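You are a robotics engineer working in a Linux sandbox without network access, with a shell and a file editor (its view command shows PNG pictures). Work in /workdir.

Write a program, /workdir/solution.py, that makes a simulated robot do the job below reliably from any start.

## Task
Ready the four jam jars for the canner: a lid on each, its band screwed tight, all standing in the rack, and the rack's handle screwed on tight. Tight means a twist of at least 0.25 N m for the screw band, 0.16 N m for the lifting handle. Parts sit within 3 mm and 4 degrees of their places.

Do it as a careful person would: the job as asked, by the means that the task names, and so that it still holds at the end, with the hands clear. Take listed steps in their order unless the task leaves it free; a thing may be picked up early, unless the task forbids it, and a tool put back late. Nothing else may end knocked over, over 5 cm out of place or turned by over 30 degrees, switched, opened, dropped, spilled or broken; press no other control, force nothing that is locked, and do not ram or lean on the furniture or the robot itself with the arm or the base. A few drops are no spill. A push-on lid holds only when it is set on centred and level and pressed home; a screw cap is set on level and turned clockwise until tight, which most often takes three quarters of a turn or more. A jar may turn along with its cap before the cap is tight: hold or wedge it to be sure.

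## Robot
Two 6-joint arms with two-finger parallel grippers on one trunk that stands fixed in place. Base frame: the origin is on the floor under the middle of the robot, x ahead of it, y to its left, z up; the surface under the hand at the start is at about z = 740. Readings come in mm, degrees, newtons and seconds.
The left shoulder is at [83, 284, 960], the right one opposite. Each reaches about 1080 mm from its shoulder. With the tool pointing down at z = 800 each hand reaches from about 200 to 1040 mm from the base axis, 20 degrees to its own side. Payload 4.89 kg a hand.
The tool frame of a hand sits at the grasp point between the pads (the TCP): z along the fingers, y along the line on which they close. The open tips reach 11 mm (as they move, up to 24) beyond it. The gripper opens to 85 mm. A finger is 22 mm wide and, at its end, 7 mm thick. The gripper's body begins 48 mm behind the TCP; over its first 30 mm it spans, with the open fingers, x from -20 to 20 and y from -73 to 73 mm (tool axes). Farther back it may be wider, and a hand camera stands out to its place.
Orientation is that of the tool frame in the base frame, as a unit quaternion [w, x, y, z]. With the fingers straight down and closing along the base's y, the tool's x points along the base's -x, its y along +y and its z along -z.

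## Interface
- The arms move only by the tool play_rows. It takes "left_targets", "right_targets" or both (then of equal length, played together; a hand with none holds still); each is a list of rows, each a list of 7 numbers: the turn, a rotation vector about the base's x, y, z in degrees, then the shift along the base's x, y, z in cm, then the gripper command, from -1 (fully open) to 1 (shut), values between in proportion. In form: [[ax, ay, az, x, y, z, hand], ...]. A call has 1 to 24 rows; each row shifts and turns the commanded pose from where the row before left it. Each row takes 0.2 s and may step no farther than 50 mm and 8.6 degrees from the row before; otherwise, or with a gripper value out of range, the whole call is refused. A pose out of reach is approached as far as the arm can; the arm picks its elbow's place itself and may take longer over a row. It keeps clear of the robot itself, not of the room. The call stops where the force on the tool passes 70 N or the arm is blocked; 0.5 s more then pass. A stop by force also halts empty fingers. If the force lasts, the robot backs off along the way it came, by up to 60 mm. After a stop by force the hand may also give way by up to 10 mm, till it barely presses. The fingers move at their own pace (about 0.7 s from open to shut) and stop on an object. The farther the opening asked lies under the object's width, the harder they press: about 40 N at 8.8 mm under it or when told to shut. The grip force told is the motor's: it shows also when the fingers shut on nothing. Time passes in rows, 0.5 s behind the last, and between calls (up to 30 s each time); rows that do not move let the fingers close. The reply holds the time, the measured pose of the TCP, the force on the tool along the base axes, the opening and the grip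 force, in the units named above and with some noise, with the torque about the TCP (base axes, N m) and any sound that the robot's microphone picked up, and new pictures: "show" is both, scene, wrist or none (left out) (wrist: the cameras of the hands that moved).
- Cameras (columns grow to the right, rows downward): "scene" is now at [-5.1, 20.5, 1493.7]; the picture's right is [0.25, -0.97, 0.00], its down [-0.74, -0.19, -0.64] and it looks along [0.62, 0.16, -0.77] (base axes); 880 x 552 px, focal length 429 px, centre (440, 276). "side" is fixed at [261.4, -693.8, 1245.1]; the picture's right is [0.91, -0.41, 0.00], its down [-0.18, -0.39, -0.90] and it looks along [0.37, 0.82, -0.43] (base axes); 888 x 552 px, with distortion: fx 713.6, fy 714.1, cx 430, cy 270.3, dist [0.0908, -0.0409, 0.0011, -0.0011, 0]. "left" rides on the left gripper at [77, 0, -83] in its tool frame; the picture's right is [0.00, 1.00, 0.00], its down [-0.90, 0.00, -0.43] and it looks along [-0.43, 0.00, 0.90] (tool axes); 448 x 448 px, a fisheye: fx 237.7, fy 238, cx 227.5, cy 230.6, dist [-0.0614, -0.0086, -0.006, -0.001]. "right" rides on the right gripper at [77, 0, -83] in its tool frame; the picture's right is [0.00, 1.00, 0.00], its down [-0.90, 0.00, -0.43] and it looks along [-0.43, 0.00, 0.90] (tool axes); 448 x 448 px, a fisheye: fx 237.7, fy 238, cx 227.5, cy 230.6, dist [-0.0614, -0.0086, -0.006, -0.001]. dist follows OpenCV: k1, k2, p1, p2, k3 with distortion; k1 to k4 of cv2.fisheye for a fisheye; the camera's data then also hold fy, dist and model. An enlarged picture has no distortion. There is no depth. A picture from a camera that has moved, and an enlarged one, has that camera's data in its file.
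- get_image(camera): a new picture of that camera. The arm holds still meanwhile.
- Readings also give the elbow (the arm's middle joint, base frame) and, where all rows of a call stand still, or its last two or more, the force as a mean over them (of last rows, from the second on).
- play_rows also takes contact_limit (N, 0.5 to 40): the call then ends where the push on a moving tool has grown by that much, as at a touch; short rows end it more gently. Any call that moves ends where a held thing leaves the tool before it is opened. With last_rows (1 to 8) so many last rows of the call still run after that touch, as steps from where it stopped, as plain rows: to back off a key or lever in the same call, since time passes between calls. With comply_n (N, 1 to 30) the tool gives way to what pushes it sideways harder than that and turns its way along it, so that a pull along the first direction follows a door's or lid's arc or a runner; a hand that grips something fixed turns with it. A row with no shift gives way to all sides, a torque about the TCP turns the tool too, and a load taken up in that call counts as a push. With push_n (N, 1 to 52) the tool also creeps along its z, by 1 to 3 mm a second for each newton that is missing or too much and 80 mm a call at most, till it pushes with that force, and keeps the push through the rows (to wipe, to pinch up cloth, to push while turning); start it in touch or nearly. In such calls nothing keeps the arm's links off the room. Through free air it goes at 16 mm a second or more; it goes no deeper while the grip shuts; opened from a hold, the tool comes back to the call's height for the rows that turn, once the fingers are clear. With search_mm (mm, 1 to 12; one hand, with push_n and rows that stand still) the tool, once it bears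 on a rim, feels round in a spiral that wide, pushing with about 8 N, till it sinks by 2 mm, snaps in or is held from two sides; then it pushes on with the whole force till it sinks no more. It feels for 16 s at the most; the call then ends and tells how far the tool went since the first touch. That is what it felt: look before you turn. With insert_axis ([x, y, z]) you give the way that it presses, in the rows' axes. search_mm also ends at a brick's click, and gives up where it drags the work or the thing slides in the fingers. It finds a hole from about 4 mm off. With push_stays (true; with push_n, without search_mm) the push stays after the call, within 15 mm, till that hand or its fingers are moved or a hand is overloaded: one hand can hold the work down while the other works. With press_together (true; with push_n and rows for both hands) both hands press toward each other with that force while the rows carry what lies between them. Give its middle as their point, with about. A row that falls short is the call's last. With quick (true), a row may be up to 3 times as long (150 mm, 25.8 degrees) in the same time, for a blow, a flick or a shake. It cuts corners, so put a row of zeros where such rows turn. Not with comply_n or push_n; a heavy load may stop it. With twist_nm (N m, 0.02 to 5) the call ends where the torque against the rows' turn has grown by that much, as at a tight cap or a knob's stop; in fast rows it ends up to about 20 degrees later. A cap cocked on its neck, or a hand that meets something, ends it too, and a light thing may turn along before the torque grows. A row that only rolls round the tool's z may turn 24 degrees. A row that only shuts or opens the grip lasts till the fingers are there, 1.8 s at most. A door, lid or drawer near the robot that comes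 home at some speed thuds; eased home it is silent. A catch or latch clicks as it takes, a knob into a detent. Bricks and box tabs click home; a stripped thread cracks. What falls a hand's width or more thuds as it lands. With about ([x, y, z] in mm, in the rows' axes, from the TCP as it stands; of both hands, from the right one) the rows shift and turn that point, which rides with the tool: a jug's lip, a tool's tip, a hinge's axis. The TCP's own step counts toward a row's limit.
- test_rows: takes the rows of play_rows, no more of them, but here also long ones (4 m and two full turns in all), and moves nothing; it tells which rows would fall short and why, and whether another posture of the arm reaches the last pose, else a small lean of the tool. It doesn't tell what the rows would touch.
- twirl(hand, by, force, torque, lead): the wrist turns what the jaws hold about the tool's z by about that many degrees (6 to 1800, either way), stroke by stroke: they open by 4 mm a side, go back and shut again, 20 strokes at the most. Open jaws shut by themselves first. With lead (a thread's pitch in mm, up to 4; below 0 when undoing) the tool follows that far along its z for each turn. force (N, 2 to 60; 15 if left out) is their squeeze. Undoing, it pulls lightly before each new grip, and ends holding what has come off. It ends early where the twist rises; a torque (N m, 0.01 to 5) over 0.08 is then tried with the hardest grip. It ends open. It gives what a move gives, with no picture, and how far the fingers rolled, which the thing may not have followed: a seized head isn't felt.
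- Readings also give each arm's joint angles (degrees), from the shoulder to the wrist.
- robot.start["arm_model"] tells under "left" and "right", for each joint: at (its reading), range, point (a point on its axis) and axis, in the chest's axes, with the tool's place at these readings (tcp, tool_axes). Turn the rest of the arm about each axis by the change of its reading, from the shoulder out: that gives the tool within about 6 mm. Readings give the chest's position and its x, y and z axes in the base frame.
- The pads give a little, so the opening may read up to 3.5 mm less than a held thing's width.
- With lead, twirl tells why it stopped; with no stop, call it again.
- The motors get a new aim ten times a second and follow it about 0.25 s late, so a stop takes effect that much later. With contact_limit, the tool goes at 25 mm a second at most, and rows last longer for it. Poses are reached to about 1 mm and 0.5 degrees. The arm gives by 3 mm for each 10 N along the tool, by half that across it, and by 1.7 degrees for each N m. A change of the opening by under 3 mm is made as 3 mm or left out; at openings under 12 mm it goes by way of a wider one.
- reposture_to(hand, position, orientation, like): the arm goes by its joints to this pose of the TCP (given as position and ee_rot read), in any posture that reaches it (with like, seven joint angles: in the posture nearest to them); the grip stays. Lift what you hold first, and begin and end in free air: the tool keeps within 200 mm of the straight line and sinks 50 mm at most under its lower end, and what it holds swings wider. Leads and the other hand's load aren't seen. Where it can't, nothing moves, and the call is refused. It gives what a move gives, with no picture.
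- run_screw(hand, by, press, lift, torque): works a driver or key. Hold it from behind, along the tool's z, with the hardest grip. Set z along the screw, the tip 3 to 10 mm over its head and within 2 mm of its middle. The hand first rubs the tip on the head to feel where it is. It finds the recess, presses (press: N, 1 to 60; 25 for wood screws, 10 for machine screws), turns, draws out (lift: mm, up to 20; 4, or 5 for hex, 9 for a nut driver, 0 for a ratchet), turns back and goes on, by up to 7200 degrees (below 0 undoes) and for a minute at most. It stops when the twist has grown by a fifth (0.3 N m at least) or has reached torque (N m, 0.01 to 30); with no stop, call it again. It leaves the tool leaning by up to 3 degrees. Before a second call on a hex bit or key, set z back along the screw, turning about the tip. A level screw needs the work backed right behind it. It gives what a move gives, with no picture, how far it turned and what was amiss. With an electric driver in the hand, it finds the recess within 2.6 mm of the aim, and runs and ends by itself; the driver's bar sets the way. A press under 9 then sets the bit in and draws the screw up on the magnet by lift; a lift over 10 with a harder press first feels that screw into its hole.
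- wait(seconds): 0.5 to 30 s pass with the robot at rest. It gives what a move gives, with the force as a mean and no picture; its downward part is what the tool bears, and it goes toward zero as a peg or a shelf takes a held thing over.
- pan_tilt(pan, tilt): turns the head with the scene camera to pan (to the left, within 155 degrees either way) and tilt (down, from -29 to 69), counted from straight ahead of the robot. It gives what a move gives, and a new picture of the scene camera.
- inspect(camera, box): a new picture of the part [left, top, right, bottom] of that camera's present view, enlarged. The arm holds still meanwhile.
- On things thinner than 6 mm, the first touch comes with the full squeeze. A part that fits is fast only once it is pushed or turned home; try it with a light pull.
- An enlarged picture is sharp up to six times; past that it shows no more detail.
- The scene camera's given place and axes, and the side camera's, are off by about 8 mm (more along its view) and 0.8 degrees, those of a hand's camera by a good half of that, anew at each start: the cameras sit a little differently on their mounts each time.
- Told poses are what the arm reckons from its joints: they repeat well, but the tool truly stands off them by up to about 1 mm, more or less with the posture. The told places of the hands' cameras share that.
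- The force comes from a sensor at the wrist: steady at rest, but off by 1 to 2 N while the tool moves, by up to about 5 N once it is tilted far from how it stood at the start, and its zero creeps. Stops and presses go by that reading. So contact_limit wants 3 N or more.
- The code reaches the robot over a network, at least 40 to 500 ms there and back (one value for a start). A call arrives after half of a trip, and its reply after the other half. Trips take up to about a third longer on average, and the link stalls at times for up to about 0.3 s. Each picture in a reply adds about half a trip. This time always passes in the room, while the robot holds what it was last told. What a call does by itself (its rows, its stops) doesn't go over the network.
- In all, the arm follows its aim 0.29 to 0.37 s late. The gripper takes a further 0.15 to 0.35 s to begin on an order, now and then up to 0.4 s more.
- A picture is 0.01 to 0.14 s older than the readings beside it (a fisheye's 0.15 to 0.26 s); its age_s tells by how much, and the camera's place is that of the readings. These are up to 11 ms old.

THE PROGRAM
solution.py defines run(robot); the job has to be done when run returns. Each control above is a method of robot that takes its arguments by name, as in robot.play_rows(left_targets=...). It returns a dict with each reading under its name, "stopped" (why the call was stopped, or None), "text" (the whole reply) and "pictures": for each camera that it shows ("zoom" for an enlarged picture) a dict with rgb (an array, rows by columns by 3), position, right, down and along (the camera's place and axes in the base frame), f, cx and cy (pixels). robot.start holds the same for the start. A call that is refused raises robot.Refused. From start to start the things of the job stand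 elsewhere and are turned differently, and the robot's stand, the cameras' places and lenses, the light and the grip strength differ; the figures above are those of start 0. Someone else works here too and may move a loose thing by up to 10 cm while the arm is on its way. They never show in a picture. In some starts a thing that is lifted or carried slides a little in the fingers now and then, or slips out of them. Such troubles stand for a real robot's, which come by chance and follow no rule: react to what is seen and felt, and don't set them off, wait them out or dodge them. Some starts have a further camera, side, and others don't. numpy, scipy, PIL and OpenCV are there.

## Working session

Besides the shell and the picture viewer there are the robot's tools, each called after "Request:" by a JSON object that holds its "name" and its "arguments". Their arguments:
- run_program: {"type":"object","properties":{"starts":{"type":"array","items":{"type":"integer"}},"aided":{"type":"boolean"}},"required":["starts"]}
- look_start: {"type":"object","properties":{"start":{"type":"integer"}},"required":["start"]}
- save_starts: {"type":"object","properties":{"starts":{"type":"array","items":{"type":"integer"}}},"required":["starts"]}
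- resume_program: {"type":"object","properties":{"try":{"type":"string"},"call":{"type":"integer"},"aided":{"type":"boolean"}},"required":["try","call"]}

Start 0 reads:
clock: 0.0
left_position: [600.6, 374.1, 1083.6]
left_ee_rot: [0.0, 0.0, 1.0, 0.0]
left_wrist_force: [0.0, 0.0, 0.0]
left_moment: [0.0, 0.0, 0.0]
left_grip_width: 85.1
left_grasp_force: 0.0
left_joint angles: [-9.5, 5.1, 0.0, 93.3, 98.5, 90.0, -9.4]
left_elbow: [99.1, 419.0, 1383.1]
right_position: [537.1, -160.4, 1088.5]
right_ee_rot: [0.0, 0.0, 1.0, 0.0]
right_wrist_force: [0.0, 0.0, 0.0]
right_moment: [0.0, 0.0, 0.0]
right_grip_width: 85.1
right_grasp_force: 0.1
right_joint angles: [14.3, 5.1, 0.0, 92.6, 97.7, 90.0, 14.3]
right_elbow: [94.9, -403.9, 1383.1]
chest position: [0.0, 0.2, 960.0]
chest axes: [[1.0, 0.0, 0.0], [0.0, 1.0, 0.0], [0.0, 0.0, 1.0]]
head pan, tilt: [14.2, 50.2]
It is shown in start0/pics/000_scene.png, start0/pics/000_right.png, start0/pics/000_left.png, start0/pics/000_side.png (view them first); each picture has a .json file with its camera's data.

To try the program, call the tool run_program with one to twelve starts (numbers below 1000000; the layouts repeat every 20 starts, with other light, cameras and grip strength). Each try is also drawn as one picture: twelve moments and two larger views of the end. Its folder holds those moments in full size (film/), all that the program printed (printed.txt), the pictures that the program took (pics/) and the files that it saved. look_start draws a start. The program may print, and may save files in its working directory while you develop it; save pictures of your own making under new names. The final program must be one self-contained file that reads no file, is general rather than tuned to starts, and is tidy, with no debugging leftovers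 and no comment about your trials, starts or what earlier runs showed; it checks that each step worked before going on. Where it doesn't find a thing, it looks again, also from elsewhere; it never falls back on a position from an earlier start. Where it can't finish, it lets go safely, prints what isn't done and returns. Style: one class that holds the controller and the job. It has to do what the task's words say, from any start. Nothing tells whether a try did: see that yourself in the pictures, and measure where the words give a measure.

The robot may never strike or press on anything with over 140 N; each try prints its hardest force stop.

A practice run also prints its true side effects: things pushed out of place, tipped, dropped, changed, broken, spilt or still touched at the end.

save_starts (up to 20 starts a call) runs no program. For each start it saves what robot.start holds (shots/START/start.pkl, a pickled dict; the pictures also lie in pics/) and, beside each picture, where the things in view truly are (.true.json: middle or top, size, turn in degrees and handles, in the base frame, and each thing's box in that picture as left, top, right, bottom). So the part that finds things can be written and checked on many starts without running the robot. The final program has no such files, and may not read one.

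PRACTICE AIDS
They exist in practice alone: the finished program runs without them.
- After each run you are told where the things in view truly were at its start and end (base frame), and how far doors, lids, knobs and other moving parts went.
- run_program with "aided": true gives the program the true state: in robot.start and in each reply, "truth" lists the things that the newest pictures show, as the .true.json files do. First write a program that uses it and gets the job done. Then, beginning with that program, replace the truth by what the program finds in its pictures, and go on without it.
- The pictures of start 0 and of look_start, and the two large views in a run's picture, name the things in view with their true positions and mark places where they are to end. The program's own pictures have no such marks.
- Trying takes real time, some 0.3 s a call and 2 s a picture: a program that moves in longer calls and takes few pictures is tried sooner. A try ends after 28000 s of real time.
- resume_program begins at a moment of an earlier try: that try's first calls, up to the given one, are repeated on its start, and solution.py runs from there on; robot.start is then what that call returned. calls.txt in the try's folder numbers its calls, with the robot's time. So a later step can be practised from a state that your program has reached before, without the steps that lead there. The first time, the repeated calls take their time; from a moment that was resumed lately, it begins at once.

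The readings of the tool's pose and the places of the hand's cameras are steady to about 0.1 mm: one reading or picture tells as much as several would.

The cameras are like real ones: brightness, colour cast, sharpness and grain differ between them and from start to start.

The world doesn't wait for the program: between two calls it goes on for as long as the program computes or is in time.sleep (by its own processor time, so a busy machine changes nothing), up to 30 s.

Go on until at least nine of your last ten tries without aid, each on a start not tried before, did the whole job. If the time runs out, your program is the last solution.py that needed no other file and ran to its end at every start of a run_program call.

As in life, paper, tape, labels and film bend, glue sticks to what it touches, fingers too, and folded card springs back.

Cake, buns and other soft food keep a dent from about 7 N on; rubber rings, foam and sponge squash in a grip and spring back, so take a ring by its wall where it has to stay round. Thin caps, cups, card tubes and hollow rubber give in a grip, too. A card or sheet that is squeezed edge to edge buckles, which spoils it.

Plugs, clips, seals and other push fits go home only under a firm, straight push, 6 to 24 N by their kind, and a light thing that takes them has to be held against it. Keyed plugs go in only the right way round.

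```bash
cd /workdir; ls -laR . | head -50; for f in start0/pics/*.json; do echo $f; cat $f; echo; done; nproc; free -g; python3 -c "import cv2, numpy, scipy; print(cv2.__version__, numpy.__version__, scipy.__version__)"
```

```text
.:
total 16
drwxr-xr-x  4 agent agent 4096 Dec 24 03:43 .
drwxr-xr-x 22 root  root  4096 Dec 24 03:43 ..
drwxr-xr-x  2 agent agent 4096 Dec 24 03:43 pics
drwxr-xr-x  3 agent agent 4096 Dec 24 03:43 start0

./pics:
total 8
drwxr-xr-x 2 agent agent 4096 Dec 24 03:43 .
drwxr-xr-x 4 agent agent 4096 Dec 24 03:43 ..

./start0:
total 12
drwxr-xr-x 3 agent agent 4096 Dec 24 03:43 .
drwxr-xr-x 4 agent agent 4096 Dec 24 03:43 ..
drwxr-xr-x 2 agent agent 4096 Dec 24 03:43 pics

./start0/pics:
total 1856
drwxr-xr-x 2 agent agent   4096 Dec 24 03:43 .
drwxr-xr-x 3 agent agent   4096 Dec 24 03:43 ..
-rw-r--r-- 1 agent agent    267 Jan  1  1970 000_left.json
-rw-r--r-- 1 agent agent 284967 Jan  1  1970 000_left.png
-rw-r--r-- 1 agent agent    272 Jan  1  1970 000_right.json
-rw-r--r-- 1 agent agent 310786 Jan  1  1970 000_right.png
-rw-r--r-- 1 agent agent    193 Jan  1  1970 000_scene.json
-rw-r--r-- 1 agent agent 621036 Jan  1  1970 000_scene.png
-rw-r--r-- 1 agent agent    276 Jan  1  1970 000_side.json
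-rw-r--r-- 1 agent agent 654535 Jan  1  1970 000_side.png
start0/pics/000_left.json
{"position": [524.1, 373.9, 1166.6], "right": [-0.002, 1.0, 0.0005], "down": [0.903, 0.0016, 0.4295], "along": [0.4295, 0.0012, -0.903], "f": 237.7, "cx": 227.5, "cy": 230.6, "fy": 238.0, "dist": [-0.0614, -0.0086, -0.006, -0.001], "model": "fisheye", "age_s": 0.214}
start0/pics/000_right.json
{"position": [459.0, -159.1, 1171.3], "right": [-0.0018, 1.0, -0.0005], "down": [0.9032, 0.0019, 0.4291], "along": [0.4291, 0.0004, -0.9032], "f": 237.7, "cx": 227.5, "cy": 230.6, "fy": 238.0, "dist": [-0.0614, -0.0086, -0.006, -0.001], "model": "fisheye", "age_s": 0.224}
start0/pics/000_scene.json
{"position": [-5.1, 20.5, 1493.7], "right": [0.2456, -0.9694, 0.0], "down": [-0.745, -0.1888, -0.6398], "along": [0.6202, 0.1571, -0.7686], "f": 429.4, "cx": 440.0, "cy": 276.0, "age_s": 0.112}
start0/pics/000_side.json
{"position": [261.4, -693.8, 1245.1], "right": [0.9104, -0.4137, 0.0], "down": [-0.1764, -0.3881, -0.9046], "along": [0.3742, 0.8235, -0.4263], "f": 713.6, "cx": 430.0, "cy": 270.3, "fy": 714.1, "dist": [0.0908, -0.0409, 0.0011, -0.0011, 0], "model": "radial", "age_s": 0.112}
2
               total        used        free      shared  buff/cache   available
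Mem:               3           0           3           0           0           3
Swap:              0           0           0
4.12.0 2.3.5 1.16.1
```

View /workdir/start0/pics/000_scene.png

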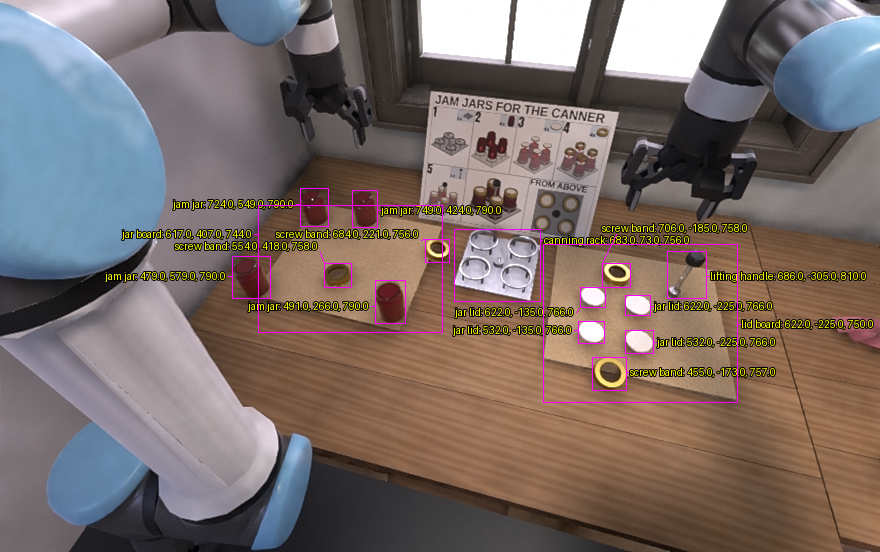

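View /workdir/start0/pics/000_right.png

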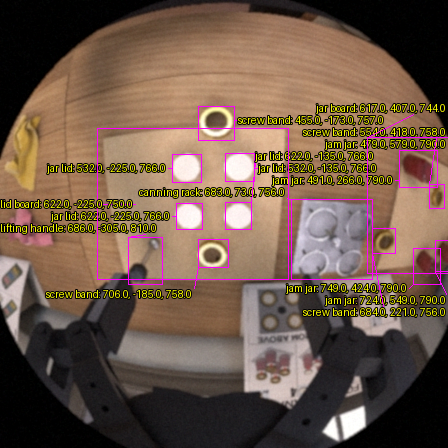

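View /workdir/start0/pics/000_left.png

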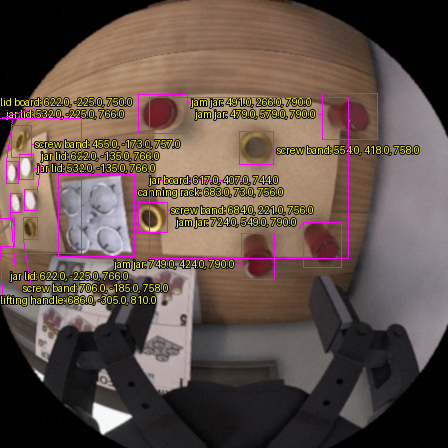

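View /workdir/start0/pics/000_side.png

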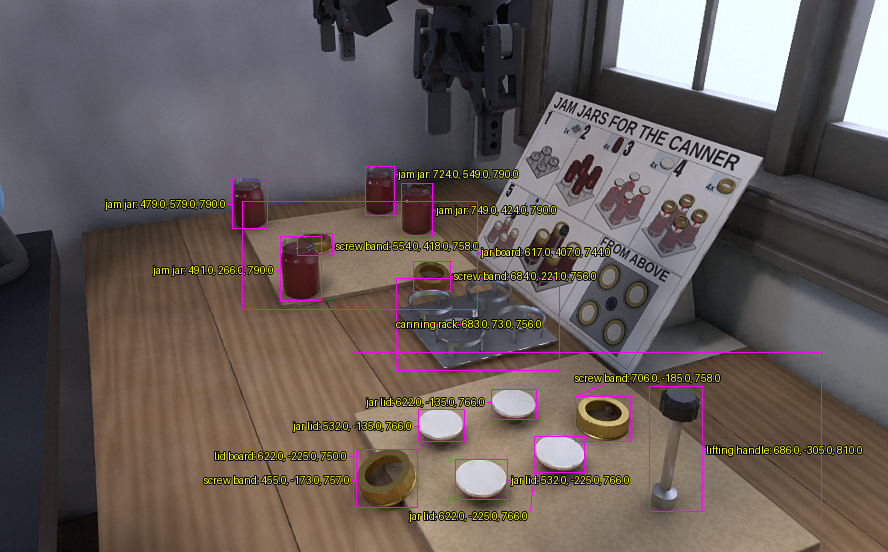

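Request:
{"name": "save_starts", "arguments": {"starts": [0,1,2,3,4,5,6,7,8,9,10,11,12,13,14,15,16,17,18,19]}}

```text
shots/0: start.pkl, pics/000_scene.true.json, pics/000_right.true.json, pics/000_left.true.json, pics/000_side.true.json
shots/1: start.pkl, pics/000_scene.true.json, pics/000_right.true.json, pics/000_left.true.json, pics/000_side.true.json
shots/2: start.pkl, pics/000_scene.true.json, pics/000_right.true.json, pics/000_left.true.json, pics/000_side.true.json
shots/3: start.pkl, pics/000_scene.true.json, pics/000_right.true.json, pics/000_left.true.json, pics/000_side.true.json
shots/4: start.pkl, pics/000_scene.true.json, pics/000_right.true.json, pics/000_left.true.json, pics/000_side.true.json
shots/5: start.pkl, pics/000_scene.true.json, pics/000_right.true.json, pics/000_left.true.json, pics/000_side.true.json
shots/6: start.pkl, pics/000_scene.true.json, pics/000_right.true.json, pics/000_left.true.json, pics/000_side.true.json
shots/7: start.pkl, pics/000_scene.true.json, pics/000_right.true.json, pics/000_left.true.json, pics/000_side.true.json
shots/8: start.pkl, pics/000_scene.true.json, pics/000_right.true.json, pics/000_left.true.json, pics/000_side.true.json
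shots/9: start.pkl, pics/000_scene.true.json, pics/000_right.true.json, pics/000_left.true.json, pics/000_side.true.json
shots/10: start.pkl, pics/000_scene.true.json, pics/000_right.true.json, pics/000_left.true.json, pics/000_side.true.json
shots/11: start.pkl, pics/000_scene.true.json, pics/000_right.true.json, pics/000_left.true.json, pics/000_side.true.json
shots/12: start.pkl, pics/000_scene.true.json, pics/000_right.true.json, pics/000_left.true.json, pics/000_side.true.json
shots/13: start.pkl, pics/000_scene.true.json, pics/000_right.true.json, pics/000_left.true.json, pics/000_side.true.json
shots/14: start.pkl, pics/000_scene.true.json, pics/000_right.true.json, pics/000_left.true.json, pics/000_side.true.json
shots/15: start.pkl, pics/000_scene.true.json, pics/000_right.true.json, pics/000_left.true.json, pics/000_side.true.json
shots/16: start.pkl, pics/000_scene.true.json, pics/000_right.true.json, pics/000_left.true.json, pics/000_side.true.json
shots/17: start.pkl, pics/000_scene.true.json, pics/000_right.true.json, pics/000_left.true.json, pics/000_side.true.json
shots/18: start.pkl, pics/000_scene.true.json, pics/000_right.true.json, pics/000_left.true.json, pics/000_side.true.json
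shots/19: start.pkl, pics/000_scene.true.json, pics/000_right.true.json, pics/000_left.true.json, pics/000_side.true.json
```

```bash
cd /workdir; ls shots/0 shots/0/pics; cat shots/0/pics/000_scene.true.json; python3 -c "
import pickle
d=pickle.load(open('shots/0/start.pkl','rb'))
for k,v in d.items():
    if k=='pictures':
        for c,p in v.items(): print(c,{a:(b if a!='rgb' else b.shape) for a,b in p.items()})
    else: print(repr(k),v)
"
```

```text
shots/0:
pics
start.pkl

shots/0/pics:
000_left.json
000_left.png
000_left.true.json
000_right.json
000_right.png
000_right.true.json
000_scene.json
000_scene.png
000_scene.true.json
000_side.json
000_side.png
000_side.true.json
{"time_s": 0.0, "things": [{"name": "canning rack", "centre": [683.0, 73.0, 756.0], "size": [170.0, 170.0, 33.0], "yaw": 179.0, "tilt": 0, "foot_top_z": [740.0, 773.0], "box": [454, 229, 540, 301]}, {"name": "jam jar", "centre": [479.0, 579.0, 790.0], "size": [56.0, 56.0, 82.0], "yaw": -28.0, "tilt": 0, "foot_top_z": [749.0, 831.0], "box": [232, 256, 270, 298]}, {"name": "jar lid", "centre": [532.0, -135.0, 766.0], "size": [49.0, 49.0, 10.0], "yaw": -90.0, "tilt": 0, "foot_top_z": [761.0, 771.0], "box": [578, 321, 604, 343]}, {"name": "jam jar", "centre": [749.0, 424.0, 790.0], "size": [56.0, 56.0, 82.0], "yaw": 97.0, "tilt": 0, "foot_top_z": [749.0, 831.0], "box": [352, 190, 377, 227]}, {"name": "jar lid", "centre": [532.0, -225.0, 766.0], "size": [49.0, 49.0, 10.0], "yaw": -90.0, "tilt": 0, "foot_top_z": [761.0, 771.0], "box": [625, 330, 653, 353]}, {"name": "jam jar", "centre": [491.0, 266.0, 790.0], "size": [56.0, 56.0, 82.0], "yaw": -162.0, "tilt": 0, "foot_top_z": [749.0, 831.0], "box": [375, 280, 405, 323]}, {"name": "jar lid", "centre": [622.0, -135.0, 766.0], "size": [49.0, 49.0, 10.0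], "yaw": -90.0, "tilt": 0, "foot_top_z": [761.0, 771.0], "box": [580, 287, 605, 307]}, {"name": "jam jar", "centre": [724.0, 549.0, 790.0], "size": [56.0, 56.0, 82.0], "yaw": 29.0, "tilt": 0, "foot_top_z": [749.0, 831.0], "box": [300, 188, 328, 226]}, {"name": "jar lid", "centre": [622.0, -225.0, 766.0], "size": [49.0, 49.0, 10.0], "yaw": -90.0, "tilt": 0, "foot_top_z": [761.0, 771.0], "box": [625, 295, 650, 315]}, {"name": "screw band", "centre": [554.0, 418.0, 758.0], "size": [57.0, 57.0, 18.0], "yaw": 82.0, "tilt": 0, "foot_top_z": [749.0, 767.0], "box": [324, 263, 351, 287]}, {"name": "screw band", "centre": [684.0, 221.0, 756.0], "size": [57.0, 57.0, 18.0], "yaw": 45.0, "tilt": 13, "foot_top_z": [737.0, 774.0], "box": [425, 239, 449, 262]}, {"name": "screw band", "centre": [455.0, -173.0, 757.0], "size": [57.0, 57.0, 18.0], "yaw": -5.0, "tilt": 16, "foot_top_z": [739.0, 774.0], "box": [592, 357, 626, 390]}, {"name": "screw band", "centre": [706.0, -185.0, 758.0], "size": [57.0, 57.0, 18.0], "yaw": 53.0, "tilt": 0, "foot_top_z": [749.0, 767.0], "box": [602, 263, 630, 287]}, {"name": "lifting handle", "centre": [686.0, -305.0, 810.0], "size": [32.0, 32.0, 123.0], "yaw": -122.0, "tilt": 0, "foot_top_z": [749.0, 872.0], "box": [667, 251, 706, 298]}, {"name": "jar board", "centre": [617.0, 407.0, 744.0], "size": [345.0, 320.0, 9.0], "yaw": -91.0, "tilt": 0, "foot_top_z": [740.0, 749.0], "box": [258, 205, 442, 332]}, {"name": "lid board", "centre": [622.0, -225.0, 750.0], "size": [345.0, 320.0, 21.0], "yaw": -90.0, "tilt": 0, "foot_top_z": [740.0, 761.0], "box": [543, 244, 737, 402]}]}'stopped' None
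'text' clock: 0.0
left_position: [600.6, 374.1, 1083.6]
left_ee_rot: [0.0, 0.0, 1.0, 0.0]
left_wrist_force: [0.0, 0.0, 0.0]
left_moment: [0.0, 0.0, 0.0]
left_grip_width: 85.1
left_grasp_force: 0.0
left_joint angles: [-9.5, 5.1, 0.0, 93.3, 98.5, 90.0, -9.4]
left_elbow: [99.1, 419.0, 1383.1]
right_position: [537.1, -160.4, 1088.5]
right_ee_rot: [0.0, 0.0, 1.0, 0.0]
right_wrist_force: [0.0, 0.0, 0.0]
right_moment: [0.0, 0.0, 0.0]
right_grip_width: 85.1
right_grasp_force: 0.1
right_joint angles: [14.3, 5.1, 0.0, 92.6, 97.7, 90.0, 14.3]
right_elbow: [94.9, -403.9, 1383.1]
chest position: [0.0, 0.2, 960.0]
chest axes: [[1.0, 0.0, 0.0], [0.0, 1.0, 0.0], [0.0, 0.0, 1.0]]
head pan, tilt: [14.2, 50.2]
'clock' 0.0
'left_position' [600.6, 374.1, 1083.6]
'left_ee_rot' [0.0, 0.0, 1.0, 0.0]
'left_wrist_force' [0.0, 0.0, 0.0]
'left_moment' [0.0, 0.0, 0.0]
'left_grip_width' 85.1
'left_grasp_force' 0.0
'left_joint angles' [-9.5, 5.1, 0.0, 93.3, 98.5, 90.0, -9.4]
'left_elbow' [99.1, 419.0, 1383.1]
'right_position' [537.1, -160.4, 1088.5]
'right_ee_rot' [0.0, 0.0, 1.0, 0.0]
'right_wrist_force' [0.0, 0.0, 0.0]
'right_moment' [0.0, 0.0, 0.0]
'right_grip_width' 85.1
'right_grasp_force' 0.1
'right_joint angles' [14.3, 5.1, 0.0, 92.6, 97.7, 90.0, 14.3]
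'right_elbow' [94.9, -403.9, 1383.1]
'chest position' [0.0, 0.2, 960.0]
'chest axes' [[1.0, 0.0, 0.0], [0.0, 1.0, 0.0], [0.0, 0.0, 1.0]]
'head pan, tilt' [14.2, 50.2]
scene {'position': array([  -5.1,   20.5, 1493.7]), 'right': array([ 0.2456, -0.9694,  0.    ]), 'down': array([-0.745 , -0.1888, -0.6398]), 'along': array([ 0.6202,  0.1571, -0.7686]), 'f': 429.4, 'cx': 440.0, 'cy': 276.0, 'age_s': 0.112, 'rgb': (552, 880, 3)}
right {'position': array([ 459. , -159.1, 1171.3]), 'right': array([-1.8e-03,  1.0e+00, -5.0e-04]), 'down': array([0.9032, 0.0019, 0.4291]), 'along': array([ 4.291e-01,  4.000e-04, -9.032e-01]), 'f': 237.7, 'cx': 227.5, 'cy': 230.6, 'fy': 238.0, 'dist': array([-0.0614, -0.0086, -0.006 , -0.001 ]), 'model': 'fisheye', 'age_s': 0.224, 'rgb': (448, 448, 3)}
left {'position': array([ 524.1,  373.9, 1166.6]), 'right': array([-2.e-03,  1.e+00,  5.e-04]), 'down': array([0.903 , 0.0016, 0.4295]), 'along': array([ 0.4295,  0.0012, -0.903 ]), 'f': 237.7, 'cx': 227.5, 'cy': 230.6, 'fy': 238.0, 'dist': array([-0.0614, -0.0086, -0.006 , -0.001 ]), 'model': 'fisheye', 'age_s': 0.214, 'rgb': (448, 448, 3)}
side {'position': array([ 261.4, -693.8, 1245.1]), 'right': array([ 0.9104, -0.4137,  0.    ]), 'down': array([-0.1764, -0.3881, -0.9046]), 'along': array([ 0.3742,  0.8235, -0.4263]), 'f': 713.6, 'cx': 430.0, 'cy': 270.3, 'fy': 714.1, 'dist': array([ 0.0908, -0.0409,  0.0011, -0.0011,  0.    ]), 'model': 'radial', 'age_s': 0.112, 'rgb': (552, 888, 3)}
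'arm_model' {'left': {'at': [-9.47, 5.12, 0.0, 93.33, 98.47, 90.0, -9.45], 'range': [[-170.0, 170.0], [-95.0, 112.0], [0.0, 0.0], [2.0, 164.0], [-66.0, 273.0], [-170.0, 170.0], [-175.0, 175.0]], 'point': [[60.0, 420.0, 0.0], [82.7, 283.9, 0.0], [82.7, 283.9, 0.0], [98.5, 419.3, 423.3], [481.0, 483.1, 365.7], [501.9, 357.8, 365.7], [600.6, 374.3, 265.8]], 'axis': [[0.0, 0.0, -1.0], [-0.1645, 0.9864, 0.0], [0.0, 0.0, 0.0], [-0.1645, 0.9864, 0.0], [0.1645, -0.9864, 0.0], [0.9864, 0.1645, 0.0004], [-0.0004, -0.0001, 1.0]], 'slides': [False, False, False, False, False, False, False], 'tcp': [600.6, 374.3, 123.7], 'tool_axes': [[-1.0, -0.0004, -0.0004], [-0.0004, 1.0, 0.0001], [0.0004, 0.0001, -1.0]]}, 'right': {'at': [14.3, 5.13, 0.0, 92.58, 97.71, 90.02, 14.28], 'range': [[-170.0, 170.0], [-95.0, 112.0], [0.0, 0.0], [2.0, 164.0], [-66.0, 273.0], [-170.0, 170.0], [-175.0, 175.0]], 'point': [[60.0, -420.0, 0.0], [25.9, -286.3, 0.0], [25.9, -286.3, 0.0], [95.1, -403.8, 423.3], [471.5, -307.9, 370.7], [440.2, -184.8, 370.7], [537.1, -160.2, 270.7]], 'axis': [[0.0, 0.0, 1.0], [-0.247, 0.969, 0.0], [0.0, 0.0, 0.0], [-0.247, 0.969, 0.0], [0.247, -0.969, 0.0], [-0.969, -0.247, 0.0001], [0.0, -0.0004, -1.0]], 'slides': [False, False, False, False, False, False, False], 'tcp': [537.1, -160.2, 128.6], 'tool_axes': [[-1.0, -0.0002, 0.0], [-0.0002, 1.0, -0.0004], [0.0, -0.0004, -1.0]]}}
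```

```bash
cd /workdir; mkdir -p tmp; python3 -c "
import pickle,cv2,numpy as np
ims=[]
for s in range(20):
    d=pickle.load(open(f'shots/{s}/start.pkl','rb'))
    im=d['pictures']['scene']['rgb'][:,:,::-1].copy()
    print(s,im.shape,list(d['pictures']),d['head pan, tilt'] if 'head pan, tilt' in d else None, d['left_position'],d['right_position'],d['chest position'],d['pictures']['scene']['f'])
    cv2.putText(im,str(s),(10,40),0,1.2,(0,255,255),2)
    ims.append(im)
for k in range(5):
    g=np.vstack([np.hstack(ims[4*k:4*k+2]),np.hstack(ims[4*k+2:4*k+4])])
    cv2.imwrite(f'tmp/g{k}.png',g)
"
```

```text
0 (552, 880, 3) ['scene', 'right', 'left', 'side'] [14.2, 50.2] [600.6, 374.1, 1083.6] [537.1, -160.4, 1088.5] [0.0, 0.2, 960.0] 429.4
1 (552, 880, 3) ['scene', 'right', 'left', 'side'] [10.3, 52.0] [616.8, 367.8, 1052.9] [683.2, -199.1, 981.5] [-0.2, -0.2, 959.9] 344.8
2 (552, 880, 3) ['scene', 'right', 'left', 'side'] [29.8, 46.9] [631.4, 383.4, 993.7] [552.6, -94.0, 1067.8] [-0.1, -0.1, 960.0] 341.8
3 (552, 880, 3) ['scene', 'right', 'left', 'side'] [14.3, 46.6] [476.2, 418.2, 1003.1] [560.4, 6.0, 995.1] [-0.1, -0.1, 959.9] 402.0
4 (552, 880, 3) ['scene', 'right', 'left', 'side'] [10.6, 45.4] [604.5, 490.3, 1060.6] [609.9, -152.9, 986.2] [0.0, -0.1, 960.2] 362.0
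5 (552, 880, 3) ['scene', 'right', 'left', 'side'] [6.6, 47.8] [526.3, 329.6, 1086.5] [552.3, -95.9, 1055.4] [0.0, -0.1, 960.0] 353.0
6 (552, 880, 3) ['scene', 'right', 'left', 'side'] [15.4, 44.3] [434.4, 457.5, 1011.8] [560.0, 26.0, 1033.2] [0.0, 0.2, 960.1] 354.4
7 (552, 880, 3) ['scene', 'right', 'left', 'side'] [6.0, 44.7] [582.2, 384.2, 1033.8] [619.8, -115.5, 1022.2] [0.1, -0.1, 960.1] 429.0
8 (552, 880, 3) ['scene', 'right', 'left', 'side'] [10.2, 49.5] [608.8, 371.8, 1005.7] [629.1, -67.8, 998.4] [-0.2, -0.0, 960.1] 378.0
9 (552, 880, 3) ['scene', 'right', 'left', 'side'] [13.5, 49.3] [454.2, 460.9, 996.2] [559.2, 36.9, 1023.5] [-0.1, -0.0, 959.9] 437.4
10 (552, 880, 3) ['scene', 'right', 'left', 'side'] [4.5, 53.7] [612.1, 503.8, 1014.5] [553.2, -89.4, 1057.9] [-0.0, 0.0, 959.9] 399.6
11 (552, 880, 3) ['scene', 'right', 'left', 'side'] [8.7, 52.3] [546.7, 332.1, 1018.5] [608.0, -196.2, 1088.9] [-0.1, -0.1, 960.1] 340.3
12 (552, 880, 3) ['scene', 'right', 'left', 'side'] [8.6, 50.7] [696.4, 404.2, 1042.4] [536.0, -163.9, 1022.5] [-0.0, -0.0, 959.9] 447.6
13 (552, 880, 3) ['scene', 'right', 'left', 'side'] [4.7, 46.8] [536.8, 367.6, 1030.7] [540.6, -149.6, 1056.9] [-0.2, 0.0, 960.0] 336.0
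14 (552, 880, 3) ['scene', 'right', 'left', 'side'] [6.6, 50.0] [620.7, 417.1, 1084.4] [639.8, -239.4, 1044.7] [-0.2, -0.1, 959.8] 438.3
15 (552, 880, 3) ['scene', 'right', 'left', 'side'] [9.6, 48.6] [486.8, 397.6, 1028.2] [639.2, -111.4, 990.1] [-0.2, -0.0, 960.1] 335.8
16 (552, 880, 3) ['scene', 'right', 'left', 'side'] [7.4, 50.4] [631.9, 468.8, 1032.0] [547.2, -121.9, 1018.6] [-0.2, -0.3, 960.2] 329.4
17 (552, 880, 3) ['scene', 'right', 'left', 'side'] [8.1, 50.3] [557.2, 372.6, 1044.1] [542.0, -142.2, 997.6] [-0.1, -0.0, 960.1] 328.1
18 (552, 880, 3) ['scene', 'right', 'left', 'side'] [6.7, 46.1] [621.0, 426.8, 989.1] [552.5, -93.3, 1040.0] [-0.0, -0.1, 960.1] 364.3
19 (552, 880, 3) ['scene', 'right', 'left', 'side'] [17.0, 48.5] [622.9, 368.9, 1000.7] [633.5, -167.0, 1078.1] [0.1, 0.1, 959.9] 388.2
```

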